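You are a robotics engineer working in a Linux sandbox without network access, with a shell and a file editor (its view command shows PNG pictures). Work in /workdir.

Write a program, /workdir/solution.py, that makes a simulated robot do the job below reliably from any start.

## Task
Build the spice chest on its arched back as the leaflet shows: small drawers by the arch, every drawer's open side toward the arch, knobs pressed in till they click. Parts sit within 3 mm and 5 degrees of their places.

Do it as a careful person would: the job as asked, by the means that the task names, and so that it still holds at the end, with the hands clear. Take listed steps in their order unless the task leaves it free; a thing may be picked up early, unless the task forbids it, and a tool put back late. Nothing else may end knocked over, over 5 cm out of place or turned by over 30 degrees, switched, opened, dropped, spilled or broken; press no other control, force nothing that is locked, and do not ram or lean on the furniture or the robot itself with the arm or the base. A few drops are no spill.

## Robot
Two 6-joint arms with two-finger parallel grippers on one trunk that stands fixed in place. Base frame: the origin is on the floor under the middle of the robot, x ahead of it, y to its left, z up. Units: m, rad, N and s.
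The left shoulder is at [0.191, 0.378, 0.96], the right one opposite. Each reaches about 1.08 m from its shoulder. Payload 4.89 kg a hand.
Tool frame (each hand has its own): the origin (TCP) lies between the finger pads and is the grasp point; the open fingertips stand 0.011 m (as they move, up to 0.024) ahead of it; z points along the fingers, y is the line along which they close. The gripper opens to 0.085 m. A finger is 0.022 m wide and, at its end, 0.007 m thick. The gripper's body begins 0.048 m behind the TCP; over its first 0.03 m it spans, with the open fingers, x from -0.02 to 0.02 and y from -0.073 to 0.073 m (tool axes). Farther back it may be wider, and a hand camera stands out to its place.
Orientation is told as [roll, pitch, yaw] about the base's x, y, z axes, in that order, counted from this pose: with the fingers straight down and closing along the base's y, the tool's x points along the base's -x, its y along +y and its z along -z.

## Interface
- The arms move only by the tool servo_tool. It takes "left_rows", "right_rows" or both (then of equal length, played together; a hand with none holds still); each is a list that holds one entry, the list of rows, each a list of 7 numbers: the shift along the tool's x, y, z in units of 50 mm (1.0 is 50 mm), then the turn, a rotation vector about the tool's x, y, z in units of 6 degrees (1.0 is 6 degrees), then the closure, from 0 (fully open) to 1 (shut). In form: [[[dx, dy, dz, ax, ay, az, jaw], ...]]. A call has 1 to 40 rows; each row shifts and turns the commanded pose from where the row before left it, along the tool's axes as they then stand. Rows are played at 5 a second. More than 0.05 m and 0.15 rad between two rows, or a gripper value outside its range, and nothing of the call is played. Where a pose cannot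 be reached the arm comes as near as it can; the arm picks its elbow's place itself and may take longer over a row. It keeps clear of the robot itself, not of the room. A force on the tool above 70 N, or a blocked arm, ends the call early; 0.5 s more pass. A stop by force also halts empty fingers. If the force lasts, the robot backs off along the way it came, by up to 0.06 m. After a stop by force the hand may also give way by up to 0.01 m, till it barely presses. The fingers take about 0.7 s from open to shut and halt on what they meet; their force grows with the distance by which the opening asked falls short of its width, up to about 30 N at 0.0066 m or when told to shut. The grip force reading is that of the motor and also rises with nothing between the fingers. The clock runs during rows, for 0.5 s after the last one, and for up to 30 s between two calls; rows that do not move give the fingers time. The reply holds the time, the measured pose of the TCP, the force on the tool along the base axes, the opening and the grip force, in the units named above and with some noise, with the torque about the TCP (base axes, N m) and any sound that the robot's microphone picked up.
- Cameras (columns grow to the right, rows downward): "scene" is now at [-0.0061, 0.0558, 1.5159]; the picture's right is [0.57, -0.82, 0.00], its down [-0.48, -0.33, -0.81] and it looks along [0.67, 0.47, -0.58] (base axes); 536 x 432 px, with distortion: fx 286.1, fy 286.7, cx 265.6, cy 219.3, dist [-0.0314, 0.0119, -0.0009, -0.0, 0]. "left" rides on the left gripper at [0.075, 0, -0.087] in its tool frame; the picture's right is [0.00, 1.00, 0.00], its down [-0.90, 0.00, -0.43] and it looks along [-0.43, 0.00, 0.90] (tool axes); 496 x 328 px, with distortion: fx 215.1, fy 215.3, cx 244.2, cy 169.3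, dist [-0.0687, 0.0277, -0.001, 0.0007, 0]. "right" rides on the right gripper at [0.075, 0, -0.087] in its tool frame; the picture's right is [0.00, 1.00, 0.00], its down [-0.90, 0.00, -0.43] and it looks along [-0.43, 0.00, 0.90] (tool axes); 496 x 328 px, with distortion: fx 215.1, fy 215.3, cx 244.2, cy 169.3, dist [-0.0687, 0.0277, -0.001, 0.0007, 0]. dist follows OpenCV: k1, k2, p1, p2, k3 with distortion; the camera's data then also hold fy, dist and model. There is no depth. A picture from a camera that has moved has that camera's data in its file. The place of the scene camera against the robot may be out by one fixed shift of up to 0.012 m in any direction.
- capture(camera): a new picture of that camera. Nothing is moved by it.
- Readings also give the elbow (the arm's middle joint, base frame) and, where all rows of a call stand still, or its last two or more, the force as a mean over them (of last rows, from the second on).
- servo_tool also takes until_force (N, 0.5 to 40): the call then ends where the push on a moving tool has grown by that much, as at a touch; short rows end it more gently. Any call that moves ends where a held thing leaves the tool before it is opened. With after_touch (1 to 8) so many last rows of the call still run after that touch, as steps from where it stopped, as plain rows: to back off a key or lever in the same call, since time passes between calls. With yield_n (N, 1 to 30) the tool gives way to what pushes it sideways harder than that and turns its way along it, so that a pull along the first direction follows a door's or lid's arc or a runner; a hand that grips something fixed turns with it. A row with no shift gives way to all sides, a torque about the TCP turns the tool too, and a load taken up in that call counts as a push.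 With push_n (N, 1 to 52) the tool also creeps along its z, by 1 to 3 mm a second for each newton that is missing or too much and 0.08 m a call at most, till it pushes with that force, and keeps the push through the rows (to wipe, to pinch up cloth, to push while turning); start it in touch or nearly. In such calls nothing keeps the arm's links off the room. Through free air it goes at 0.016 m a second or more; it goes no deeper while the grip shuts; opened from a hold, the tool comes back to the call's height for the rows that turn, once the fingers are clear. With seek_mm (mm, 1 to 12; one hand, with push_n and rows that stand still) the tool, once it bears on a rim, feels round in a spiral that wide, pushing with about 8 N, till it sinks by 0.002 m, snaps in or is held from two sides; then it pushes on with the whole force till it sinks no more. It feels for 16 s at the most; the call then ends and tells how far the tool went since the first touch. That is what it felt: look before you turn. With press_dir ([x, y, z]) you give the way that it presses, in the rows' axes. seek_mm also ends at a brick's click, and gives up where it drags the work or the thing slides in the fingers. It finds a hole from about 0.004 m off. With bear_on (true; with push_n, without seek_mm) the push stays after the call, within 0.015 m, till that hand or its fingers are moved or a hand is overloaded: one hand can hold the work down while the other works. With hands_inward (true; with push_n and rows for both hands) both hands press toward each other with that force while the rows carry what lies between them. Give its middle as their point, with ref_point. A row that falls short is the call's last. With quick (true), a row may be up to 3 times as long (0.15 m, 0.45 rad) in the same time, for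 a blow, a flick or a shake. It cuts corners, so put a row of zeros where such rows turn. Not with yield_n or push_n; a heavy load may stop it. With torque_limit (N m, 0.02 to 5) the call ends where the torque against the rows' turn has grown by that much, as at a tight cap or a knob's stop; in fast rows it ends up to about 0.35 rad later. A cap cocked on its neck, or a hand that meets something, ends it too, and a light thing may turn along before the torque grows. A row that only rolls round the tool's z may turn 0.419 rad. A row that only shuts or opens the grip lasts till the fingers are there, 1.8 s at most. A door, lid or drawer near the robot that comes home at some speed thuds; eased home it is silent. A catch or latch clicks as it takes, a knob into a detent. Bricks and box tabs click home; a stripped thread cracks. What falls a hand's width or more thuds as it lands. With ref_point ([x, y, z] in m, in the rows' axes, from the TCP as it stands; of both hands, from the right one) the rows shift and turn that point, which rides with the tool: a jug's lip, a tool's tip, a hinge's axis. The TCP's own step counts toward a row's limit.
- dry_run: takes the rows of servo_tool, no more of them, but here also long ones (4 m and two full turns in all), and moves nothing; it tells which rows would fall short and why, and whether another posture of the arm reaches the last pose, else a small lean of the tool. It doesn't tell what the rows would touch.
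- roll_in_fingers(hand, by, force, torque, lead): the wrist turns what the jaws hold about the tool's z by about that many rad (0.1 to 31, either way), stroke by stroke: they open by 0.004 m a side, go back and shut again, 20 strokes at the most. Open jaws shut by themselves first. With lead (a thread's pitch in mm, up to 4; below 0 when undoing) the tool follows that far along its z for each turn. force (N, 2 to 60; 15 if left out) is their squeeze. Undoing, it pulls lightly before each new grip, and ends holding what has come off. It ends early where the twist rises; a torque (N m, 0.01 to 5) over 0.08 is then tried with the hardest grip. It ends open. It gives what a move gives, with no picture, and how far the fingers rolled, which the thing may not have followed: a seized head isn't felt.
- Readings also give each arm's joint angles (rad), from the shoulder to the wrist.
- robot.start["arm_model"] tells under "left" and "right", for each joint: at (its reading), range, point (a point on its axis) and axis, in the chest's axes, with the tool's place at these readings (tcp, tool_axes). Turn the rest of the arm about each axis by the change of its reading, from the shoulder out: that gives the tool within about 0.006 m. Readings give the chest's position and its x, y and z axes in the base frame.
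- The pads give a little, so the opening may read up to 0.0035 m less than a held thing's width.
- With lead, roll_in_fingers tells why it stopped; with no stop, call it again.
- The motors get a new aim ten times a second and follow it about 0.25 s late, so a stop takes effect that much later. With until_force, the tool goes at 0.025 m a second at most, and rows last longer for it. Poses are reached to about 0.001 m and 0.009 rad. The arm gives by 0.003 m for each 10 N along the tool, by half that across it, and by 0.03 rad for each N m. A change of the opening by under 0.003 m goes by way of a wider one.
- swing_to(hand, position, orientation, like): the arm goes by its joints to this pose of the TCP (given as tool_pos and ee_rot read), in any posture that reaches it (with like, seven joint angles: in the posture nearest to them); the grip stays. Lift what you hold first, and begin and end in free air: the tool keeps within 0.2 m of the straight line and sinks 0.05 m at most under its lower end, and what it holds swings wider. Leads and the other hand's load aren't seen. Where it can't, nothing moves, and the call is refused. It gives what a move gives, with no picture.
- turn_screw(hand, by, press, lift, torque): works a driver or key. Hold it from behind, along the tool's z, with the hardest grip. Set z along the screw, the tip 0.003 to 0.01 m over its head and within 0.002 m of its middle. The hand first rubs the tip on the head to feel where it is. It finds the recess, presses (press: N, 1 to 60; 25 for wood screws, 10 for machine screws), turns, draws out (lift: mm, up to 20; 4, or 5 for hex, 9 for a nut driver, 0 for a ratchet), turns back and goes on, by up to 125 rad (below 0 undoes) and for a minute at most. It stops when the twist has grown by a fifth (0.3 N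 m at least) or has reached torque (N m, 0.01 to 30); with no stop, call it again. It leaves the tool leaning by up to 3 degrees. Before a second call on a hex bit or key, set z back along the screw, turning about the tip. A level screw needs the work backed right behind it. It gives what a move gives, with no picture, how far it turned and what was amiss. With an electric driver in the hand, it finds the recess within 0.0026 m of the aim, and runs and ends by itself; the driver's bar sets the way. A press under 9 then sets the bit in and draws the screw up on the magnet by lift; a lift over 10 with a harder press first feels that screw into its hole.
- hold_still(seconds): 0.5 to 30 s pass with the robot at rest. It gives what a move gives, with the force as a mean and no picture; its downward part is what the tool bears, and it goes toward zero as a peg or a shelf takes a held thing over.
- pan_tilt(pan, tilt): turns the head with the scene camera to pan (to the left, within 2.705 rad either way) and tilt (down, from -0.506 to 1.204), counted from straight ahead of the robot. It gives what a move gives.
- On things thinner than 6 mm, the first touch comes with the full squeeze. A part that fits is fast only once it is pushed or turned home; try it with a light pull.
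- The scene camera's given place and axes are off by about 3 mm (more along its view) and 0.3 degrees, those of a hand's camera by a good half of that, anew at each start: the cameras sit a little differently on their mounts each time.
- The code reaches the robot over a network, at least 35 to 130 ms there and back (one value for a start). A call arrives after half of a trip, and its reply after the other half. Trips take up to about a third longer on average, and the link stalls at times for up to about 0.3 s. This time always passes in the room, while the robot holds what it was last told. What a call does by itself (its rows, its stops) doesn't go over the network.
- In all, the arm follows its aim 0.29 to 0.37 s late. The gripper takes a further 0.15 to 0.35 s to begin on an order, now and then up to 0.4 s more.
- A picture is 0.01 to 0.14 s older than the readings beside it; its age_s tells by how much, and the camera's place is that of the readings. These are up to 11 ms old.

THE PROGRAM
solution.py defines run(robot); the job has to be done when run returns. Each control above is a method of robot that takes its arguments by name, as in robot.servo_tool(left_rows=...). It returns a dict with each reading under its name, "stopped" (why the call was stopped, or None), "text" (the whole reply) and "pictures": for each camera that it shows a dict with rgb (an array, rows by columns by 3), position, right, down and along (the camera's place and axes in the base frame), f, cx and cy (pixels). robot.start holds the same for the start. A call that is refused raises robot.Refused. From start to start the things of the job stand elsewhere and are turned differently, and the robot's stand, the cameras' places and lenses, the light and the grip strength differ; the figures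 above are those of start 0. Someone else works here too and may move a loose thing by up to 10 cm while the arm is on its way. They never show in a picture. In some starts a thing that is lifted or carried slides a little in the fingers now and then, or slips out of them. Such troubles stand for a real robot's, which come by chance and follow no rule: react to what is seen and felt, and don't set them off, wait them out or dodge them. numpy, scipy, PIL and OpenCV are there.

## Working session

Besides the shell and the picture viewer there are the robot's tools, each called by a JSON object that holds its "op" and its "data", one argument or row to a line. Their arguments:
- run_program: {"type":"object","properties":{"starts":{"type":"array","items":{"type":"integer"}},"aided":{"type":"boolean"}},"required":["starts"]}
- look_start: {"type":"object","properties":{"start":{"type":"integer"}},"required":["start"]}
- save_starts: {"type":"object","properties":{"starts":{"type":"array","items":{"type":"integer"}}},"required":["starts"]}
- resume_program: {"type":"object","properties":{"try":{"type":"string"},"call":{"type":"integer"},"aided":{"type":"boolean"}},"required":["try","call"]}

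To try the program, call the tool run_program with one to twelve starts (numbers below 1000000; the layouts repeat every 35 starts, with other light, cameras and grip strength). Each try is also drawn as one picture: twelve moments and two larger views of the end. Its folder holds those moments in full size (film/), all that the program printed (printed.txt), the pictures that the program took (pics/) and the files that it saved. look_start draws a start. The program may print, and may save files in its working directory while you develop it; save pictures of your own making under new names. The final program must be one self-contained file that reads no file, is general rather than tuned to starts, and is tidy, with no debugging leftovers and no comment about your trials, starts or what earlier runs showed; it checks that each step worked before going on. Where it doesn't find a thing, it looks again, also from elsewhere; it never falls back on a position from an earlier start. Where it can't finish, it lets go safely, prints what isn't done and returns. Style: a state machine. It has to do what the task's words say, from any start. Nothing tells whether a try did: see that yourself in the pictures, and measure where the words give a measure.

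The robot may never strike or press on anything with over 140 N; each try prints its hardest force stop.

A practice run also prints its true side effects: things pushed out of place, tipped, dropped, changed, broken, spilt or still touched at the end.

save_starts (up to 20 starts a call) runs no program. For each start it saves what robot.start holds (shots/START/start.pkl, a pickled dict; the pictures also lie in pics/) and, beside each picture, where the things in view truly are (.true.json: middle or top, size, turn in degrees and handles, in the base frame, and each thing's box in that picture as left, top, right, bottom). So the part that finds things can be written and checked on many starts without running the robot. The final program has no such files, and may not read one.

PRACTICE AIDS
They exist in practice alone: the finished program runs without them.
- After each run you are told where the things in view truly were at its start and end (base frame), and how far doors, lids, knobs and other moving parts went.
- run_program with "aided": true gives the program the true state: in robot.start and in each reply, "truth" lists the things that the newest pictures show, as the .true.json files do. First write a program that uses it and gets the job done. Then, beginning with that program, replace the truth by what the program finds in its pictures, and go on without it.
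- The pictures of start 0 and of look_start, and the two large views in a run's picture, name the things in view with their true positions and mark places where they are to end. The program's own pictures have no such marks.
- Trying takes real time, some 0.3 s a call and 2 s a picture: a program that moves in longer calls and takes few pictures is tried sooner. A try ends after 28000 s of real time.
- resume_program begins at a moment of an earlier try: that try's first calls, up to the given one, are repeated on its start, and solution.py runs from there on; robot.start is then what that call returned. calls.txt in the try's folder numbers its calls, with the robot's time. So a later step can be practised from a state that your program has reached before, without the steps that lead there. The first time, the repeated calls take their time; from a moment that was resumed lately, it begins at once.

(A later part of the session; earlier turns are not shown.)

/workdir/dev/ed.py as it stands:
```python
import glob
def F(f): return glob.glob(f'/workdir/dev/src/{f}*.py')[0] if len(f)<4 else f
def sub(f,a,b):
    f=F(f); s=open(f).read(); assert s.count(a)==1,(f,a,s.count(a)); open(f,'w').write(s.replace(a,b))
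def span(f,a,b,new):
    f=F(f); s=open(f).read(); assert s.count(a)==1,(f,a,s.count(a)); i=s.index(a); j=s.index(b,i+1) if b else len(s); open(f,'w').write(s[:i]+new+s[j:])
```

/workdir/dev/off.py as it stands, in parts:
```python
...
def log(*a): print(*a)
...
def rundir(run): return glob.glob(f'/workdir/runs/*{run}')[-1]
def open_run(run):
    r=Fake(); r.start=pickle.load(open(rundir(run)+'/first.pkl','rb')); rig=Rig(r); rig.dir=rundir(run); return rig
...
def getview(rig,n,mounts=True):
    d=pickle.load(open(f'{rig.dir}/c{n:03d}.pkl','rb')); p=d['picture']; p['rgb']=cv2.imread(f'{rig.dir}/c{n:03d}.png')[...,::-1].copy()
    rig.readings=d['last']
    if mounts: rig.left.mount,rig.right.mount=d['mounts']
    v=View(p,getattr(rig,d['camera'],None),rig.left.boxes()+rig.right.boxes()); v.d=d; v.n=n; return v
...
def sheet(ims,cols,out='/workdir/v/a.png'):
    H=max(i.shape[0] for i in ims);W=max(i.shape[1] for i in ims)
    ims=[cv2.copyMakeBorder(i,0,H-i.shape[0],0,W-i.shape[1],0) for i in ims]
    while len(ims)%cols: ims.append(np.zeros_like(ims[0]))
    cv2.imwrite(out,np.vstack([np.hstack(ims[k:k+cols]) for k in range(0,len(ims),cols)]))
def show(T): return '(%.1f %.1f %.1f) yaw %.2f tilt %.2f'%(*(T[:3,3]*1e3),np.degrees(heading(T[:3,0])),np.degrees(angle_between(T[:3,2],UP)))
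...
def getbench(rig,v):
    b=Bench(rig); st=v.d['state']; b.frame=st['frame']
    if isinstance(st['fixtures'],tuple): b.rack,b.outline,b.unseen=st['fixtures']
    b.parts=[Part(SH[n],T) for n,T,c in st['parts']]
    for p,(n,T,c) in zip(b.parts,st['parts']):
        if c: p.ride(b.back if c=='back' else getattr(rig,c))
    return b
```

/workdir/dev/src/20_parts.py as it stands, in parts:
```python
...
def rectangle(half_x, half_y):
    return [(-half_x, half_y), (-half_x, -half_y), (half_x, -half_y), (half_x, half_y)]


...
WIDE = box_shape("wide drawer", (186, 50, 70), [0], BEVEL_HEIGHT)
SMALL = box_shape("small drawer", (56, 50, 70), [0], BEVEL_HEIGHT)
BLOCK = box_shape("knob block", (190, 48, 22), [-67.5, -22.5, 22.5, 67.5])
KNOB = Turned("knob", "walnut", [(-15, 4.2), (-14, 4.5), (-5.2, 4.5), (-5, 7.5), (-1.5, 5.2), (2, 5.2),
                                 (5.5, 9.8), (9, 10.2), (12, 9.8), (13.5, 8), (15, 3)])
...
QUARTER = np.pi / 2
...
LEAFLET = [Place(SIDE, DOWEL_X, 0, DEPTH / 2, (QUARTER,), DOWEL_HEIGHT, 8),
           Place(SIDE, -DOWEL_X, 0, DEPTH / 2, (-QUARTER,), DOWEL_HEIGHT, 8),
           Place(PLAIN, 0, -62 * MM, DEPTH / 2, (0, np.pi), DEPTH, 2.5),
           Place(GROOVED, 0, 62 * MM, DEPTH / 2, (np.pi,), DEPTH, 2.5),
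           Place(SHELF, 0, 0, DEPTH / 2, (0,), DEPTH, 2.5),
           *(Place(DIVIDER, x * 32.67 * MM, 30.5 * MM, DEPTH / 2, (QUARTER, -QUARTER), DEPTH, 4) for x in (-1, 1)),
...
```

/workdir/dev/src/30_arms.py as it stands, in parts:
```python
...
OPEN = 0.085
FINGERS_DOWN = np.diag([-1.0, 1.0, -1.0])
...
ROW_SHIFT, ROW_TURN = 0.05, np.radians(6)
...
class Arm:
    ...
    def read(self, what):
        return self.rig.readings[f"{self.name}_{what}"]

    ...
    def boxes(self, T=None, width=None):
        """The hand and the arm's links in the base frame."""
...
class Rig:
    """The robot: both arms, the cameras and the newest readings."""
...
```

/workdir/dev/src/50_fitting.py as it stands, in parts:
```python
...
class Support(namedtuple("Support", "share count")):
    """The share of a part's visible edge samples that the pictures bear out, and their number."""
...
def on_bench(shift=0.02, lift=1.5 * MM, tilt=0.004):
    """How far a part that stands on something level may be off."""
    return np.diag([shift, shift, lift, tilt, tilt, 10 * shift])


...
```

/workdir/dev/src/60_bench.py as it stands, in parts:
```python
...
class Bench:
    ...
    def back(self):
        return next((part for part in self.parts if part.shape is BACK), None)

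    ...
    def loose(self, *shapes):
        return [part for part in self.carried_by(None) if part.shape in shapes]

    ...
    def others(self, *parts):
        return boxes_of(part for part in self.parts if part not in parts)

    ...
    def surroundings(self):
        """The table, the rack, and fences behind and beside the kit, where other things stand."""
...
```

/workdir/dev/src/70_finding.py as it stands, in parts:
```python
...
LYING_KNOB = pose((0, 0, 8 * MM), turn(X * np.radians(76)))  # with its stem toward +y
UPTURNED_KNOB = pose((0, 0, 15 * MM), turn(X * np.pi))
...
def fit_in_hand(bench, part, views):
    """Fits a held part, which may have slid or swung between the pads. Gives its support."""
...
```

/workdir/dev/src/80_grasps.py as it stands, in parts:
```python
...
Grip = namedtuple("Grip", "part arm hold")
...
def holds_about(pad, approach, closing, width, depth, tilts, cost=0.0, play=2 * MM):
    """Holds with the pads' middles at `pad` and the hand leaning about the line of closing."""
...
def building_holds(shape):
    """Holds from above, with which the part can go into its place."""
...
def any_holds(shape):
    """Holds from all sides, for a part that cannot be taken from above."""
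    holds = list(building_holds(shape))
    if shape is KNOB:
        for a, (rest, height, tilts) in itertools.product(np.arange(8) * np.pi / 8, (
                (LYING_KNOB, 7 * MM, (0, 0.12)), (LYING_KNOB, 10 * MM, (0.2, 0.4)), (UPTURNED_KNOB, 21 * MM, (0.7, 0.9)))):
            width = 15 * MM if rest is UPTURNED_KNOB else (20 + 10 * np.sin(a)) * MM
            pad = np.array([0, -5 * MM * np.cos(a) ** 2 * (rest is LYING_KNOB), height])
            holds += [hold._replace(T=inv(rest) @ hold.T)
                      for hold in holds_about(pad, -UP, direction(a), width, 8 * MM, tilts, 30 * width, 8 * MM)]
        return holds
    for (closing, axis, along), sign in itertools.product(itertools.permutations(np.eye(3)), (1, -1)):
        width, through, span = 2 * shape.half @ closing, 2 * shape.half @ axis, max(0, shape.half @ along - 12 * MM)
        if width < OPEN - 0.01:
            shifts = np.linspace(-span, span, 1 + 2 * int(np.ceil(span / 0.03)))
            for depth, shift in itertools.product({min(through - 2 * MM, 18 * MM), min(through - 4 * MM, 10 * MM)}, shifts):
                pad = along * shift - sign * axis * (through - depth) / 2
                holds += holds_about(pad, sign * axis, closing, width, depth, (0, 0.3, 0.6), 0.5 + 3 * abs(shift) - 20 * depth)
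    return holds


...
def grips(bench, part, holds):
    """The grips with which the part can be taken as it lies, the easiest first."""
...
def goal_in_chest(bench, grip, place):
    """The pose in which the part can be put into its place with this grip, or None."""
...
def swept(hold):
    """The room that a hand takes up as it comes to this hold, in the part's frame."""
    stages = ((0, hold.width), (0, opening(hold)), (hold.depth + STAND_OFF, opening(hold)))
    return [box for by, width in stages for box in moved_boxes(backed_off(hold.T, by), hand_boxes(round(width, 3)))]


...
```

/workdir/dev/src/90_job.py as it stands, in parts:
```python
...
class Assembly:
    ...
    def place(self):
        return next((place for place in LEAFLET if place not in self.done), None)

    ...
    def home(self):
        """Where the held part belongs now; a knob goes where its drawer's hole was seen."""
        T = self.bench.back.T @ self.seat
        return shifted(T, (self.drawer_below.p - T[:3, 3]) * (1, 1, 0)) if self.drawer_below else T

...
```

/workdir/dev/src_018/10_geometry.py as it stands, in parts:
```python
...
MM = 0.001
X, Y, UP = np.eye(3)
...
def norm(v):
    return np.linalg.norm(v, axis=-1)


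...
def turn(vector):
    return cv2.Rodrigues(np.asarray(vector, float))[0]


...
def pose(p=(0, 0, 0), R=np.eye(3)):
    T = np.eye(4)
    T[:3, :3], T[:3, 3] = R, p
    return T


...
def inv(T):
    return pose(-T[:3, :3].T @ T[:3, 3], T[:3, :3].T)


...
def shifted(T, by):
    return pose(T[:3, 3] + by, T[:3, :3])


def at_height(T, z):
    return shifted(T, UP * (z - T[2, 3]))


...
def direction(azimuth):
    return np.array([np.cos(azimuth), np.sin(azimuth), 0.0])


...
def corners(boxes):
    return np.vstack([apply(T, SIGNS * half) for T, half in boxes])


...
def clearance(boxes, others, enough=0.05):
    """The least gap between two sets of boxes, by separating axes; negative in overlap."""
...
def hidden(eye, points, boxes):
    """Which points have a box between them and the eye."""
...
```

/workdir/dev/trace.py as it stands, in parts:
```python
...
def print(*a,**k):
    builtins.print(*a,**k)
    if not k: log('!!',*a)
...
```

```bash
        views = bench.look(azimuths=heading((T @ CAMERA)[:3, 2]) + np.array([1.3, -1.3]), **sight)
        bench.go(arm.other, T, rest=1)
        views += self.rig.views()
        self.measure(views)
        if orient(part, views, bench.others(part)):
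            return self.recover
        if part.certainty < CERTAIN:
            raise Trouble(f"it is not clear which way round the {part.shape.name} is")
        return self.enter

    def measure(self, views):
        """Sees how the held part sits in the fingers, and where the chest lies."""
        bench, (part, arm, _) = self.bench, self.held
        self.check_grip()
        if fit_chest(bench, views, reaches=(6, 3, 1.5)).share < LOST + 0.1:
            self.in_doubt = True
            raise Trouble("the chest is not as it was")
        if fit_in_hand(bench, part, views).share < LOST:
            raise Trouble(f"the {part.shape.name} is not to be seen in the fingers")
        loose = {self.drawer_below: on_bench(0.4 * MM, 0.1 * MM, 0.001)} if self.drawer_below else {}
        fit_chest(bench, views, {part: in_hand(arm), **loose}, (2, 1.5))

    def enter(self):
        """Feels for the opening with a light touch, a little aside each time that it meets a rim."""
        (part, arm, _), entry = self.held, self.place.entry
        feet = part.shape.half * [(-1, 0, -1), (1, 0, -1)]
        for aside in PROBES:
            arm.move(self.tool_at(entry + 3 * MM, aside), step=0.006)
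            arm.settle(self.tool_at(entry + 3 * MM, aside), apply(part.offset, feet))
            self.lower_to(entry - 8 * MM, MM, self.place.touch)
            sunk = max(0, entry - self.height)
            if sunk > 5 * MM and part.shape.half[0] > 0.05:
                self.measure(self.rig.views())  # one end may rest on a rim while the other swings down
            if sunk > 5 * MM and np.ptp(apply(part.T, feet)[:, 2]) < 6 * MM:
                return self.slide_home
            arm.move(shifted(arm.T, UP * (2 * sunk + 4 * MM)), step=0.002, rest=1)
            if part.shape is not KNOB:
                self.measure(self.rig.views())
        self.in_doubt = True
        raise Trouble(f"the {part.shape.name} does not find its way in")

    def slide_home(self):
        """Slides the part down as far as it goes with a light push, and lets go of it."""
        part, _, hold = self.held
        last = release_height(part.shape, part.offset, hold.width)
        for more in (1, 2.5):
            self.lower_to(last or -2 * MM, 2 * MM, self.place.touch + more)
            if self.height < last + 5 * MM:
                break
        if not last and self.height < 6 * MM:
            self.lower_to(-5 * MM, MM, 15 if part.shape is KNOB else 7)
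        self.in_doubt = abs(self.height - last) > 4 * MM
        self.let_go()
        self.note_built(part)
        return self.check

    def note_built(self, part):
        part.ride(self.bench.back)
        self.done[self.place] = part
        if part.shape is KNOB and not any(sound in self.rig.heard for sound in ("snap", "click")):
            self.unclicked.add(part)

    def check(self):
        """Sees whether the part sits in its place."""
        bench, (place, part) = self.bench, list(self.done.items())[-1]
        views = self.rig.views()
        fit_chest(bench, views, {part: on_bench(MM)})
        high = stands_proud(bench, part, place, views)
        if high is None or high > SEATED or self.unclicked or self.place is None:
            self.in_doubt = True
        return self.choose

    def inspect(self):
        """Looks the whole chest over, and sees to any part that is not home."""
        bench, before = self.bench, self.bench.back.p
        views = bench.look_round(before + UP * (DEPTH + 0.01), 0.25, self.askew)
        if not views or find_chest(bench, views).share < LOST:
            raise Trouble("the chest is not to be seen")
        if not self.done and norm(bench.back.p - before) > 0.02:
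            self.within_reach = False
        self.proud = None
        for place, part in list(self.done.items()):
            high = stands_proud(bench, part, place, views)
            if high is None:
                del self.done[place]
                self.unclicked.discard(part)
                self.forget(part)
                self.count_trouble()
            elif (high > SEATED or part in self.unclicked) and not self.proud:
                self.proud = place
        self.in_doubt = self.proud is not None
        return self.press if self.proud else self.choose

    def press(self):
        """Pushes a part down with the closed fingertips, at its higher end."""
        bench, part = self.bench, self.done[self.proud]
        along = np.sign(part.T[2, 0]) * max(0, part.shape.half[0] - 0.028)
        point = apply(part.T, (along, 0, part.shape.half[2]))
        arm = bench.free_arm(point)
        over = fingertips_over(bench, arm, point)
        if over is None:
            raise Trouble(f"the {part.shape.name} cannot be reached to press it")
        arm.grip(0)
        bench.go(arm, over)
        way = part.offset[2, 3] - self.proud.z + 0.03
        if arm.move(shifted(over, -UP * way), step=0.002, until_force=25 if part.shape is KNOB else 12):
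            self.unclicked.discard(part)
        arm.move(over, step=0.01)
        self.back_away(arm, 0.01)
        self.count_trouble()
        return self.choose

    # ---- Troubles and the end --------------------------------------------------------

    def recover(self):
        """Gets the hands clear, and takes stock of what they still hold."""
        bench = self.bench
        if self.held and self.slipped:
            part, self.held = self.held.part, None
            place = self.place
            if part.shape is place.shape and norm(local(bench.back.T, part.p)[:2] - (place.x, place.y)) < 0.01:
                self.note_built(part)
                self.in_doubt = True
            else:
                self.forget(part)
        for arm in self.rig.arms:
            close = clearance(arm.boxes(), bench.obstacles(arm) + boxes_of(self.lost)) < ROOM
            if close and not bench.carried_by(arm):
                self.back_away(arm, 0.03)
        if self.held:
            part, arm, hold = self.held
            self.held = Grip(part, arm, hold._replace(T=inv(part.offset)))
            lifted = [arm.within_reach(shifted(arm.T, UP * lift), 0.003) for lift in np.arange(0, 0.1, 0.01)]
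            arm.move(max(lifted, key=lambda T: clearance(bench.body(arm, T), bench.obstacles(arm), ROOM)), step=0.003)
        return self.choose

    def withdraw(self):
        """Leaves what is still held on whatever lies below it, and takes the hands clear."""
        if self.held:
            arm = self.held.arm
            arm.move(at_height(arm.T, self.bench.z), step=0.004, until_force=4)
            self.let_go()
        self.bench.park(*self.rig.arms, *self.rig.arms)
        return None


def run(robot):
    cv2.setNumThreads(1)
    Assembly(robot).run()
''')
sub('80','def free_spots(','''def fingertips_over(bench, arm, point):
    """A free pose with the closed fingertips a little above the point, or None."""
    for lean, spin in itertools.product((0, 0.2, 0.4), (0, 0.8, -0.8, 1.6)):
        R = turn(UP * arm.bearing(point)) @ turn(-Y * lean) @ turn(UP * spin) @ FINGERS_DOWN
        over = shifted(backed_off(pose(point, R), fingertip(0)), UP * 0.015)
        if arm.reaches(over) and clearance(arm.boxes(shifted(over, -UP * 0.008), 0), bench.obstacles(arm)) > 0:
            return over
    return None


def free_spots(''')
# ---- trace
T='/workdir/dev/trace.py'
sub(T,"if name in('choose','recover','survey','carry','check','make_room')","if name in('choose','recover','carry','check','dispatch')")
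sub(T,"('run','report','note_rack','grasp','check_grip','let_go','drawer_below','measure','play_of_drawer')","('run','report','note_rack','grasp','check_grip','let_go','count_trouble','last_look','close_in')")
span(T,"_wrap(Assembly,'measure'","_or=orient","""_wrap(Assembly,'measure',lambda s,r,v:log('   at',dev6(s.home,s.held.part.T),'slid',dev6(inv(s.held.hold.T),s.held.part.offset),'chest',show(s.bench.back.T)[:30],'sup %.2f %d'%support(s.held.part,v,s.bench.others(s.held.part)),'%.2f %d'%_FC[0]))
_sp=stands_proud
def stands_proud(b,p,pl,v):
    r=_sp(b,p,pl,v); log('   sits',p.shape.name[:8],r and round(r*1e3,1),_BF[0],'chest %.2f'%_FC[0][0]); return r
_bf=best_fit; _BF=[0]
def best_fit(p,poses,*a,**k):
    r=_bf(p,poses,*a,**k); _BF[0]=dev6(poses[0],r[1])+' sup %.2f %d'%r[0]; return r
_wrap(Assembly,'lower_to',lambda s,r,*a:log('   h',dev6(s.home,s.held.part.T),'*' if r else ''))
_wrap(Assembly,'grasp',lambda s,r:log('   grasped',s.held.part.shape.name,s.held.arm.name,'cost %.2f'%s.held.hold.cost,show(s.held.part.T),'w',s.held.arm.width,_BF[0]))
_fc=fit_chest; _FC=[0]
def fit_chest(*a,**k):
    r=_fc(*a,**k); _FC[0]=r; return r
_fi=find_chest
def find_chest(*a,**k):
    r=_fi(*a,**k); _FC[0]=r; return r
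""")
span(T,"        if STOP_AT is None and job.bench.back:","    except Exception","")
E
cat dev/smoke.py dev/layouts.py; sh dev/mk.sh dev/trace.py; python3 -m pyflakes solution.py 2>&1 | head
```

```text
exec(open('/workdir/dev/off.py').read())
for d in sys.argv[1:] or ['017_start1']:
    rig=open_run(d.split('/')[-1]); ns=caps(rig); vs=[getview(rig,n) for n in ns[11:14]]; b=getbench(rig,vs[0])
    identify(b,vs,apply(b.frame,(0,.25,.08)),.22)
    if len(ns)>19:
        vs=[getview(rig,n) for n in ns[14:20]]; identify(b,vs,apply(b.frame,(-.05,-.3,.08)),.3)
    ps=sorted(b.parts[1:],key=lambda p:(p.shape not in BOARDS,p.p[0]))
    print(d[5:],*[f'{p.shape.name[:4]}{round(np.degrees(heading(p.T[:3,0])))}'+('U' if p.T[2,2]<0 else '')+(str((p.evidence[0]-p.evidence[1:]).round().astype(int)) if p.shape in WRONG_FLIPS else '') for p in ps])
import json,glob,numpy as np,cv2,sys
def things(s):
    out=[]
    for f in sorted(glob.glob(f'/workdir/shots/{s}/pics/*.true.json')):
        d=json.load(open(f))
        for t in (d if isinstance(d,list) else d['things']):
            if not any(t['name']==o['name'] and t['centre']==o['centre'] for o in out): out.append(t)
    return out
if __name__=='__main__':
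  ims=[]
  for s in range(1,35):
    W,H,k=330,200,280
    im=np.full((H,W,3),255,np.uint8)
    px=lambda p:(int((0.55-p[1])*k),int((1.22-p[0])*k))
    for y in(.42,-.42): cv2.circle(im,px((0.06,y)),int(.895*k),(200,200,255) if y>0 else (255,200,200))
    for t in things(s):
        c=np.array(t['centre'][:2]);a=np.radians(t['yaw']);R=np.array([[np.cos(a),-np.sin(a)],[np.sin(a),np.cos(a)]]);h=np.array(t['size'][:2])/2
        P=[px(c+R@(h*q)) for q in((1,1),(1,-1),(-1,-1),(-1,1))]
        n=t['name'];col=(0,0,200) if 'chest' in n or 'board' in n else (0,150,200) if 'spice drawer' in n else ((0,0,0) if t['tilt']<5 else (255,0,255)) if 'knob' in n else (0,160,0)
        cv2.polylines(im,[np.array(P)],True,col)
        if 'back' in n: cv2.line(im,px(c),px(c+R@[0,.09]),col)
    cv2.putText(im,str(s),(3,14),0,.5,(0,0,0));cv2.rectangle(im,(0,0),(W-1,H-1),(0,0,0));ims.append(im)
  while len(ims)%5: ims.append(np.zeros_like(ims[0]))
  cv2.imwrite('/workdir/v/a.png',np.vstack([np.hstack(ims[k:k+5]) for k in range(0,len(ims),5)]))
python3.13: No module named pyflakes
```

```bash
cd /workdir && cat > dev/mock.py <<'E'
"""kinematic mock: runs the state machine from saved benches with perfect perception"""
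exec(open('/workdir/dev/off.py').read())
import traceback,builtins
class Mock:
    class Refused(Exception): pass
    def __init__(s,start): s.start=start; s.r=dict(start); s.n=0
    def servo_tool(s,until_force=None,**k):
        s.n+=1; r=dict(s.r); r['stopped']=None; r['heard']='snap'
        for arm in s.job.rig.arms:
            rows=k.get(arm.name+'_rows')
            if not rows: continue
            T=arm.T
            for row in rows[0]:
                assert norm(np.array(row[:3]))<=1.0001 and norm(np.array(row[3:6]))*ROW_TURN<=.15,row
                T=T@pose(np.array(row[:3])*ROW_SHIFT,turn(np.array(row[3:6])*ROW_TURN))
            g=s.job.held if s.job.held and s.job.held.arm is arm else s.job.grip
            if until_force and s.job.held and s.job.seat is not None and s.state=='slide_home':
                T=shifted(T,UP*max(0,s.job.home[2,3]-(T@g.part.offset)[2,3]))
            r[arm.name+'_tool_pos']=T[:3,3]; r[arm.name+'_ee_rot']=Rotation.from_matrix(T[:3,:3]@FINGERS_DOWN).as_euler('xyz')
            r[arm.name+'_gripper_width']=g.hold.width if rows[0][-1][6]==1 and g and g.arm is arm else OPEN*(1-rows[0][-1][6])
        s.r=r; return r
Rig.view=lambda s,arm=None:None
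Assembly.last_look=lambda s:None
Assembly.measure=lambda s,v:None
def orient(p,*a): p.evidence[0]=99; return False
fit_chest=find_chest=lambda *a,**k:Support(1,100)
def stands_proud(b,part,place,v): return 0
def survey(s):
    for p in s.lost: p.T=s.goal; s.bench.parts.append(p)
    s.lost=[]; return s.choose
Assembly.survey=survey
def load(run,n):
    d=rundir(run); c=pickle.load(open(f'{d}/c{n:03d}.pkl','rb')); m=Mock({**pickle.load(open(d+'/first.pkl','rb')),**c['last']}); job=Assembly(m); m.job=job
    class V: pass
    V.d=c; job.bench=b=getbench(job.rig,V); job.within_reach=True
    for pl in LEAFLET:
        for p in b.built:
            if p.shape is pl.shape and norm(p.offset[:2,3]-(pl.x,pl.y))<.01: job.done[pl]=p
    return job
def checks(run):
    """capture numbers just after each part was built"""
    L=open(rundir(run)+'/log.txt').read().split('\n')
    return [int(L[i+1].split()[0][1:]) for i,l in enumerate(L) if l.startswith('>> check')]
def play(job,count=1):
    k=len(job.done); st=job.choose; seq=[]
    while len(job.done)<k+count and len(seq)<40*count and st:
        job.rig.robot.state=st.__name__
        if st.__name__ in('hand_over','set_down','draw_near'): seq.append(st.__name__)
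        try: st=st()
        except Trouble as t: seq.append(f'!{st.__name__}:{t}'); break
    return seq
RUNS=['018_start%d'%s for s in(1,2,5,15,17,19)]
E
cat > dev/mc.py <<'E'
exec(open('/workdir/dev/mock.py').read())
kind,N=sys.argv[1],int(sys.argv[2]); res=Counter(); t0=time.time()
def rot(rng): return turn(UP*rng.uniform(0,7))
for i in ([int(a) for a in sys.argv[3:]] or range(N)):
    rng=np.random.default_rng(i); run=RUNS[i%6]; cs=checks(run)
    k={'knob':rng.integers(11,15),'block':rng.integers(11,15),'head':rng.integers(11,15),'drawer':rng.integers(7,11),'board':rng.integers(1,7)}[kind]
    job=load(run,cs[k-1]); b=job.bench; sh=job.place.shape; ps=b.loose(sh); part=ps[0]
    keep=b.loose; b.loose=lambda *s:[p for p in keep(*s) if p.shape is not sh or p is part]
    o=part.p.copy()
    for _ in range(3000):
        t=rng.uniform(-.1,1 if kind!='head' else .2); p=o*(1-t)+b.back.p*t+rng.normal(size=3)*.03
        if kind=='block' and b.loose(BLOCK): p=b.loose(BLOCK)[0].p+rng.normal(size=3)*.05
        if sh is KNOB: T=pose((*p[:2],b.z),rot(rng))@(UPTURNED_KNOB if kind=='head' else LYING_KNOB)
        else:
            R=rot(rng)@(turn(X*QUARTER) if kind=='board' else [turn(X*QUARTER),turn(-X*QUARTER),turn(X*np.pi),turn(Y*QUARTER)][rng.integers(4 if sh is SMALL else 3)])
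            T=pose((*p[:2],b.z+np.abs(R[2])@sh.half),R)
        part.T=T; c=clearance(part.boxes,b.others(part)+b.rack)
        if kind=='board':
            while clearance(part.boxes,b.others(part)+b.rack)<0: part.T=shifted(part.T,UP*MM)
            if c>0 or hidden(part.p,[part.p-UP*.02],b.others(part)+b.rack)[0]: break
        elif c>0 and (kind!='block' or c<.003 or not b.loose(BLOCK)): break
    b.outline=np.vstack([b.outline,corners(part.boxes)]); s0=show(part.T); t1=time.time()
    seq=play(job); res[' '.join(s[:40] for s in seq)]+=1
    if seq and seq[-1][0]=='!' or time.time()-t1>10: print(i,run,k,sh.name[:8],s0,seq,'%.0fs'%(time.time()-t1))
print(res,time.time()-t0)
E
(python3 dev/mc.py knob 60; python3 dev/mc.py head 12;  python3 dev/mc.py block 40) > /tmp/o1 2>&1 & (python3 dev/mc.py drawer 40; python3 dev/mc.py board 40) >/tmp/o2 2>&1; wait; cut -c1-220 /tmp/o1 /tmp/o2 | tail -70
```

```text
29 018_start19 14 knob (949.1 -187.4 747.9) yaw 152.50 tilt 76.00 ['!select:there is no way to grip the knob'] 0s
Counter({'set_down': 39, '': 20, '!select:there is no way to grip the knob': 1}) 25.759644508361816
1 018_start2 14 knob (943.2 -200.3 754.5) yaw 164.12 tilt 180.00 ['!select:there is no way to grip the knob'] 0s
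4 018_start17 14 knob (1004.4 -289.6 754.3) yaw -93.02 tilt 180.00 ['!select:there is no way to grip the knob'] 0s
7 018_start2 13 knob (945.1 -302.0 754.5) yaw -30.63 tilt 180.00 ['!select:there is no way to grip the knob'] 0s
Counter({'set_down': 7, '!select:there is no way to grip the knob': 3, 'set_down set_down': 2}) 6.580171823501587
0 018_start1 13 knob (861.7 -325.3 747.5) yaw -3.07 tilt 76.00 ['!select:there is no way to grip the knob'] 0s
3 018_start15 11 knob (900.1 -236.6 748.0) yaw -77.69 tilt 76.00 ['!select:there is no way to grip the knob'] 0s
6 018_start1 13 knob (861.0 -360.9 747.5) yaw 171.57 tilt 76.00 ['!select:there is no way to grip the knob'] 0s
8 018_start5 12 knob (882.0 -292.1 747.7) yaw 18.43 tilt 76.00 ['!select:there is no way to grip the knob'] 0s
10 018_start17 14 knob (1004.6 -200.4 747.3) yaw -28.98 tilt 76.00 ['!select:there is no way to grip the knob'] 0s
14 018_start5 14 knob (881.1 -357.7 747.7) yaw 11.18 tilt 76.00 ['!select:there is no way to grip the knob'] 0s
Traceback (most recent call last):
  File "/workdir/dev/mc.py", line 7, in <module>
    job=load(run,cs[k-1]); b=job.bench; sh=job.place.shape; ps=b.loose(sh); part=ps[0]
                                                                                 ~~^^^
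IndexError: list index out of range
1 018_start2 10 wide dra (716.5 -202.3 774.5) yaw 33.34 tilt 180.00 ['!select:there is no way to grip the wide drawer'] 5s
5 018_start19 10 wide dra (747.7 -107.7 764.9) yaw 18.16 tilt 90.00 ['!select:there is no way to grip the wide drawer'] 2s
7 018_start2 10 wide dra (700.6 -233.9 774.5) yaw -30.63 tilt 180.00 ['!select:there is no way to grip the wide drawer'] 4s
8 018_start5 10 wide dra (694.7 -267.1 764.7) yaw 74.09 tilt 90.00 ['!select:there is no way to grip the wide drawer'] 3s
12 018_start1 10 wide dra (749.3 -335.1 764.5) yaw 46.15 tilt 90.00 ['!select:there is no way to grip the wide drawer'] 3s
13 018_start2 10 wide dra (755.7 -182.7 774.5) yaw 1.06 tilt 180.00 ['!select:there is no way to grip the wide drawer'] 4s
15 018_start15 10 wide dra (691.6 -269.8 765.0) yaw 138.51 tilt 90.00 ['!select:there is no way to grip the wide drawer'] 3s
19 018_start2 10 wide dra (725.7 -292.5 764.5) yaw -143.94 tilt 90.00 ['!select:there is no way to grip the wide drawer'] 3s
28 018_start17 10 wide dra (717.1 -266.7 774.3) yaw 21.37 tilt 180.00 ['!select:there is no way to grip the wide drawer'] 3s
34 018_start17 10 wide dra (750.0 -207.9 774.3) yaw -70.85 tilt 180.00 ['!select:there is no way to grip the wide drawer'] 4s
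Counter({'hand_over': 29, '!select:there is no way to grip the wide': 10, '': 1}) 57.51091814041138
4 018_start17 6 divider (852.6 131.2 753.3) yaw -88.96 tilt 90.00 ['!select:there is no way to grip the divider'] 1s
10 018_start17 5 divider (897.8 141.2 743.3) yaw 7.97 tilt 90.00 ['!select:there is no way to grip the divider'] 0s
11 018_start19 4 shelf (799.6 155.4 753.9) yaw -172.44 tilt 90.00 ['!select:there is no way to grip the shelf'] 0s
16 018_start17 5 divider (971.3 146.4 743.3) yaw -144.21 tilt 90.00 ['!select:there is no way to grip the divider'] 0s
18 018_start1 6 divider (934.6 56.6 743.5) yaw 3.93 tilt 90.00 ['!select:there is no way to grip the divider'] 0s
20 018_start5 6 divider (786.2 91.9 743.7) yaw -80.71 tilt 90.00 ['!select:there is no way to grip the divider'] 0s
21 018_start15 3 grooved  (810.1 86.4 756.0) yaw 38.16 tilt 90.00 ['hand_over', '!hand_over:there is no free way for the left arm'] 1s
24 018_start1 5 divider (996.5 319.2 743.5) yaw -163.69 tilt 90.00 ['!select:there is no way to grip the divider'] 0s
39 018_start15 5 divider (946.4 331.9 744.0) yaw 6.50 tilt 90.00 ['!select:there is no way to grip the divider'] 0s
Counter({'hand_over': 31, '!select:there is no way to grip the divi': 7, '!select:there is no way to grip the shel': 1, 'hand_over !hand_over:there is no free way for the ': 1}) 112.05160188674927
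```

```bash
cd /workdir && python3 - <<'E'
exec(open('dev/ed.py').read())
sub('80','''            pad = np.array([0, -5 * MM * np.cos(a) ** 2 * (rest is LYING_KNOB), height])
            holds += [hold._replace(T=inv(rest) @ hold.T)
                      for hold in holds_about(pad, -UP, direction(a), width, 8 * MM, tilts, 30 * width, 8 * MM)]
''','''            pad = np.array([0, -7 * MM * np.cos(a) ** 4 * (rest is LYING_KNOB), height])
            for shift in (0, 6 * MM, -6 * MM):
                holds += [hold._replace(T=inv(rest) @ hold.T @ pose(X * shift)) for hold in holds_about(
                    pad, -UP, direction(a), width, 8 * MM, tilts, 30 * width + 100 * abs(shift), 8 * MM)]
''')
sub('/workdir/dev/mc.py',"ps=b.loose(sh); part=ps[0]\n","ps=b.loose(sh)\n    if not ps: continue\n    part=ps[0]\n")
sub('/workdir/dev/mc.py',"t1=time.time()\n","t1=time.time(); im=top(b,part,i)\n")
sub('/workdir/dev/mc.py',"'%.0fs'%(time.time()-t1))\n","'%.0fs'%(time.time()-t1)); ims.append(im)\nif ims: sheet(ims,8,f'/tmp/{kind}.png')\n")
sub('/workdir/dev/mc.py',"def rot(rng)","""ims=[]
def top(b,part,i):
    im=np.full((180,180,3),255,np.uint8); k=1200 if part.shape is KNOB else 600
    for bx,col in [(x,(0,0,0)) for x in b.others(part)+b.surroundings()]+[(part.boxes[0],(0,0,255))]:
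        P=(90-(corners([bx])-part.p)[:,1::-1]*k).astype(np.int32); cv2.polylines(im,[cv2.convexHull(P)],True,col)
    cv2.circle(im,tuple((90-part.T[1::-1,2]*.009*k).astype(int).tolist()),3,(0,0,255)); cv2.putText(im,str(i),(3,14),0,.5,(255,0,0)); cv2.rectangle(im,(0,0),(179,179),(0,200,0)); return im
def rot(rng)""")
E
(python3 dev/mc.py head 12;  python3 dev/mc.py block 48) > /tmp/o1 2>&1 & python3 dev/mc.py board 0 4 10 11 16 18 20 21 24 >/tmp/o2; wait; grep Counter /tmp/o1
python3 - <<'E'
exec(open('/workdir/dev/mock.py').read())
sheet([cv2.imread(f'/tmp/{k}.png')[:180] for k in('head','block','board')],1)
job=load('018_start2',checks('018_start2')[9]); b=job.bench; part=b.loose(WIDE)[0]; part.T=pose((.72,-.28,b.z+.025),turn(UP*1.5)@turn(X*QUARTER))
for o in building_holds(WIDE)[:18]: print(round(o.cost,2),goal_in_chest(b,Grip(part,job.rig.left,o),job.place) is not None,end='; ')
for g in list(grips(b,part,any_holds(WIDE)))[::12]: print(g.arm.name,g.hold.T[:3,3]*1e3,g.hold.T[:3,2],g.hold.T[0,0].round(1),max(clearance(swept(g.hold),swept(o)) for o in building_holds(WIDE)).round(3))
E
```

```text
Counter({'set_down': 7, '!select:there is no way to grip the knob': 3, 'set_down set_down': 2}) 10.680243253707886
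Counter({'set_down': 32, '!select:there is no way to grip the knob': 8, '': 4}) 33.820704221725464
0.0 False; 0.0 False; 0.14 False; 0.14 False; 0.42 False; 0.42 False; 0.28 False; 0.28 False; 0.56 False; 0.56 False; 0.14 False; 0.14 False; 0.28 False; 0.28 False; 0.42 False; 0.42 False; 0.56 False; 0.56 False; right [ 0.  23.6  0. ] [ 0. -1.  0.] -1.0 -0.018
right [-27.   31.6   0. ] [ 0. -1.  0.] -1.0 0.005
right [-54.   31.6   0. ] [ 0. -1.  0.] -1.0 0.024
right [29.25 23.26  0.  ] [-0.3  -0.96  0.  ] 1.0 0.008
right [-51.75  23.26   0.  ] [-0.3  -0.96  0.  ] -1.0 0.015
left [81.  31.6  0. ] [ 0. -1.  0.] -1.0 0.047
right [30.43 31.08  0.  ] [-0.3  -0.96  0.  ] 1.0 0.007
right [-4.29 22.27  0.  ] [ 0.56 -0.83  0.  ] -0.8 -0.012
right [50.57 31.08  0.  ] [ 0.3  -0.96  0.  ] 1.0 0.016
right [-22.71  22.27   0.  ] [-0.56 -0.83  0.  ] 0.8 -0.017
left [-22.71  22.27   0.  ] [-0.56 -0.83  0.  ] 0.8 -0.017
right [-58.29  22.27   0.  ] [ 0.56 -0.83  0.  ] 0.8 0.03
right [-85.29  22.27   0.  ] [ 0.56 -0.83  0.  ] -0.8 0.05
left [-20.45  29.58   0.  ] [-0.56 -0.83  0.  ] -0.8 -0.015
left [-47.45  29.58   0.  ] [-0.56 -0.83  0.  ] -0.8 0.004
```

View /workdir/v/a.png

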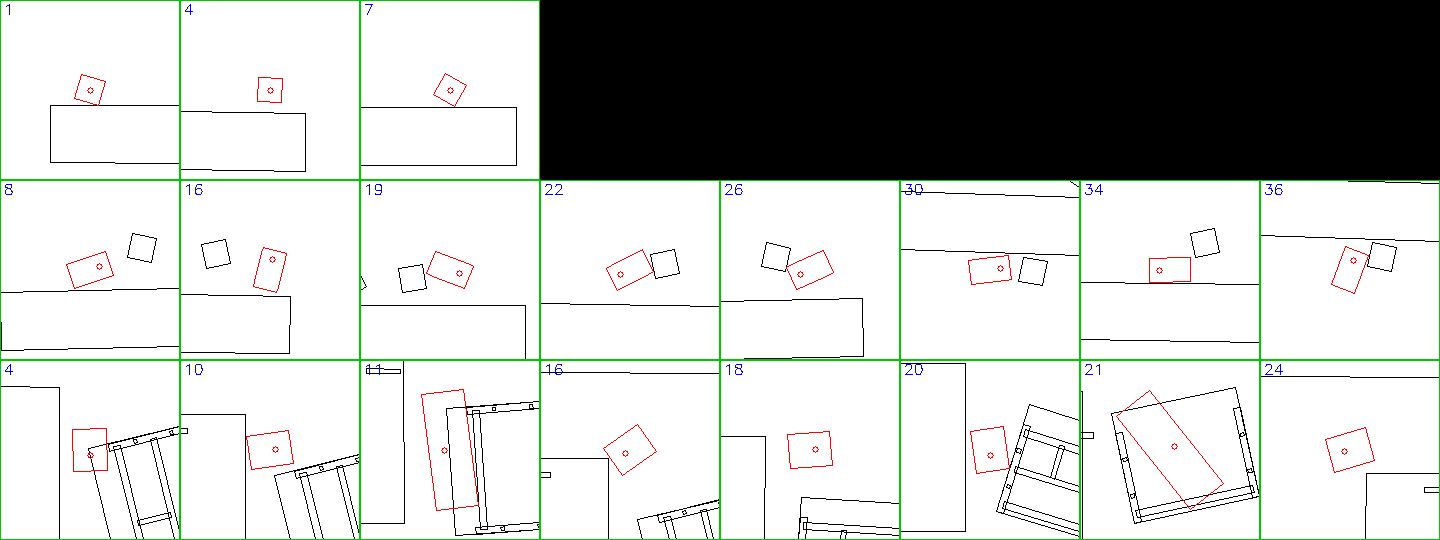

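```bash
cd /workdir && python3 - <<'E'
exec(open('dev/ed.py').read())
sub('/workdir/dev/mock.py',"job.done[pl]=p\n","job.done[pl]=p; p.offset=at_height(p.offset,pl.z)\n")
E
cat > dev/ev_measure.py <<'E'
exec(open('/workdir/dev/off.py').read())
for run in sys.argv[1:]:
    rig=open_run(run); L=open(rig.dir+'/log.txt').read().split('\n'); o=[]; o2=[]; k=0
    for i,l in enumerate(L):
        if l.startswith('>> check'):
            n=int(L[i+1].split()[0][1:]); vs=[getview(rig,n),getview(rig,n+1)]; b=getbench(rig,vs[0])
            pl,p=[(pl,p) for pl in LEAFLET for p in b.built if p.shape is pl.shape and norm(p.offset[:2,3]-(pl.x,pl.y))<.01][-1]
            fit_chest(b,vs,{p:on_bench(MM)}); h=stands_proud(b,p,pl,vs); o.append(p.shape.name[:2]+':'+('None' if h is None else '%.1f'%(h*1e3)))
        if l.startswith('>> align'):
            n=int(L[i+1].split()[0][1:]) if 'capture' in L[i+1] else int(L[i+2].split()[0][1:])
            vs=[getview(rig,n),getview(rig,n+1)]; b=getbench(rig,vs[0]); p=[q for q in b.parts if q.carrier in rig.arms][0]
            s=fit_chest(b,vs,reaches=(6,3,1.5)); t=fit_in_hand(b,p,vs); o2.append('%.2f/%.2f'%(s.share,t.share))
    print(run,*o); print('    ',*o2)
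E
python3 dev/mc.py drawer 0 1 5 7 8 12 & python3 dev/ev_measure.py 018_start{4,11,16,1,15}; python3 dev/smoke.py runs/018_start{1,2,4,11}; wait
python3 - <<'E'
exec(open('/workdir/dev/mock.py').read())
for run in RUNS+['015_start3','015_start14','015_start10']:
    L=open(rundir(run)+'/log.txt').read().split('\n'); i=[k for k,l in enumerate(L) if l.startswith('>> make_room')][0]; n=int([l for l in L[i:] if 'capture' in l][0].split()[0][1:])
    job=load(run,n); job.within_reach=False; t=time.time(); print(run,play(job,11+len(job.bench.loose(KNOB))),len(job.done),'%.0f'%(time.time()-t))
E
```

```text
Counter({'hand_over': 5}) 4.752749919891357
018_start4 si:0.2 si:0.3 pl:-0.2 gr:-0.1 sh:-0.2 di:0.3 di:0.1 sm:-0.8 sm:-0.9 sm:-0.8 wi:2.4 wi:-0.7
     0.93/0.94 0.96/0.95 0.90/0.88 0.82/0.82 0.82/0.90 0.80/0.91 0.76/0.94 0.73/0.74 0.71/0.89 0.69/0.82 0.71/0.76 0.77/0.84 0.67/0.41
018_start11 si:0.1 si:0.2 pl:None gr:12.9
     0.91/0.94 0.95/0.93 0.85/0.76 0.47/0.61 0.51/0.90 0.57/0.88 0.14/0.77 0.21/0.75
018_start16 si:0.4 si:0.2 pl:0.2 gr:-0.9 sh:30.5 di:63.1 di:62.0 di:61.9
     0.93/0.89 0.96/0.92 0.89/0.86 0.84/0.86 0.76/0.83 0.57/0.82
018_start1 si:0.1 si:0.5 pl:-0.5 gr:-0.3 sh:0.2 di:0.2 di:-0.0 sm:-0.9 sm:-1.4 sm:-1.4 wi:-0.2 kn:0.8 kn:0.6 kn:1.1 kn:0.6
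     0.94/0.91 0.94/0.95 0.91/0.94 0.87/0.90 0.84/0.84 0.77/0.91 0.73/0.93 0.76/0.82 0.76/0.78 0.75/0.77 0.74/0.80 0.70/0.72 0.66/0.72 0.65/0.77 0.66/0.72 0.70/0.76
018_start15 si:0.2 si:0.2 pl:0.0 gr:-0.9 sh:-0.0 di:1.0 di:-0.0 sm:-0.8 sm:-0.8 sm:-1.1 wi:-0.6 kn:0.8 kn:1.2 kn:0.9 kn:0.6
     0.83/0.91 0.93/0.91 0.90/0.89 0.74/0.93 0.88/0.74 0.76/0.80 0.72/0.76 0.78/0.73 0.74/0.76 0.72/0.76 0.73/0.79 0.69/0.67 0.62/0.59 0.57/0.82 0.64/0.68 0.65/0.76
018_start1 side90[82 14 68] side90[98 11 85] groo90[51  0 51] shel-90[24  0 24] divi90 divi90 smal-70[129 119   8] wide-98[310 304   5] smal85[136 136   0] knob102 smal-81[125  84  47] knob88 knob-110 knob99 knob101
018_start2 side90[76  8 68] plai90 groo90[54 -1 55] shel-90[17  0 17] divi90 divi90 wide-103[352 343   2] smal-96[155 129  26] smal-85[156 135  20] smal119[119 112  21] knob70 knob90 knob120 knob109
018_start4 side90[96 13 83] plai90 groo90[54  0 54] shel-90[31  0 31] divi90 divi90 smal-66[150 135  11] smal-72[76 76  0] smal80[109 125  29] knob83 knob43 knob100 knob80
018_start11 side90[107  21  86] side90[114  11 103] plai90 groo-90[15  0 14] shel-90[31  0 31] divi90 divi90 smal-87[154 155   8] wide-95[257 250   0] smal106[167 159  30] smal174[138 133   8] knob94 knob66 knob90 knob70 knob100
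018_start1 ['set_down', 'draw_near', '!align:there is no free way for the left arm'] 7 3
018_start2 ['draw_near', 'set_down', 'set_down', 'set_down', 'set_down', 'set_down', 'set_down', 'set_down', 'set_down', 'set_down', 'set_down', 'set_down'] 10 48
018_start5 ['draw_near', '!align:there is no free way for the left arm'] 7 2
018_start15 ['set_down', 'set_down', 'set_down', 'set_down', 'set_down', 'set_down', 'set_down', 'set_down', 'set_down', 'set_down', 'set_down'] 10 49
018_start17 ['draw_near', 'set_down', 'set_down', 'set_down', 'set_down', 'set_down', 'set_down', 'set_down', 'set_down', 'set_down', 'set_down', 'set_down'] 10 42
018_start19 ['set_down', 'draw_near', 'set_down', 'set_down', 'set_down', 'set_down', 'set_down', 'set_down', 'set_down', 'set_down', 'set_down', 'set_down', 'set_down'] 10 43
015_start3 ['set_down', 'draw_near', 'set_down', 'set_down', 'set_down', 'set_down', 'set_down', 'set_down', 'set_down', 'set_down', 'set_down', 'set_down', 'set_down'] 10 45
015_start14 ['draw_near', 'set_down', 'set_down', 'set_down', 'set_down', 'set_down', 'set_down', 'set_down', 'set_down', 'set_down', 'set_down', 'set_down'] 10 47
015_start10 ['draw_near', 'set_down', 'set_down', 'set_down', 'set_down', 'set_down', 'set_down', 'set_down', 'set_down', 'set_down', 'set_down', 'set_down'] 10 48
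```

```bash
cd /workdir && ls dev dev/src && wc -l dev/src/*
```

```text
dev:
base0.py
cal8.pkl
cmp.py
core1.py
ed.py
ev_enter.py
ev_measure.py
exp_dove.py
exp_fine.py
exp_knob.py
exp_mech.py
exp_side.py
exp_survey.py
geo_back.py
head.py
hooks.py
layouts.py
mc.py
mk.sh
mock.py
mont.py
moves.py
off.py
opt.py
see.py
smoke.py
src
src_018
t.py
t_stray.py
trace.py
vis1.py

dev/src:
10_geometry.py
20_parts.py
30_arms.py
40_views.py
50_fitting.py
60_bench.py
65_strays.py
70_finding.py
80_grasps.py
90_job.py
   156 dev/src/10_geometry.py
   206 dev/src/20_parts.py
   209 dev/src/30_arms.py
    80 dev/src/40_views.py
   130 dev/src/50_fitting.py
   156 dev/src/60_bench.py
   105 dev/src/65_strays.py
   291 dev/src/70_finding.py
   221 dev/src/80_grasps.py
   548 dev/src/90_job.py
  2102 total
```

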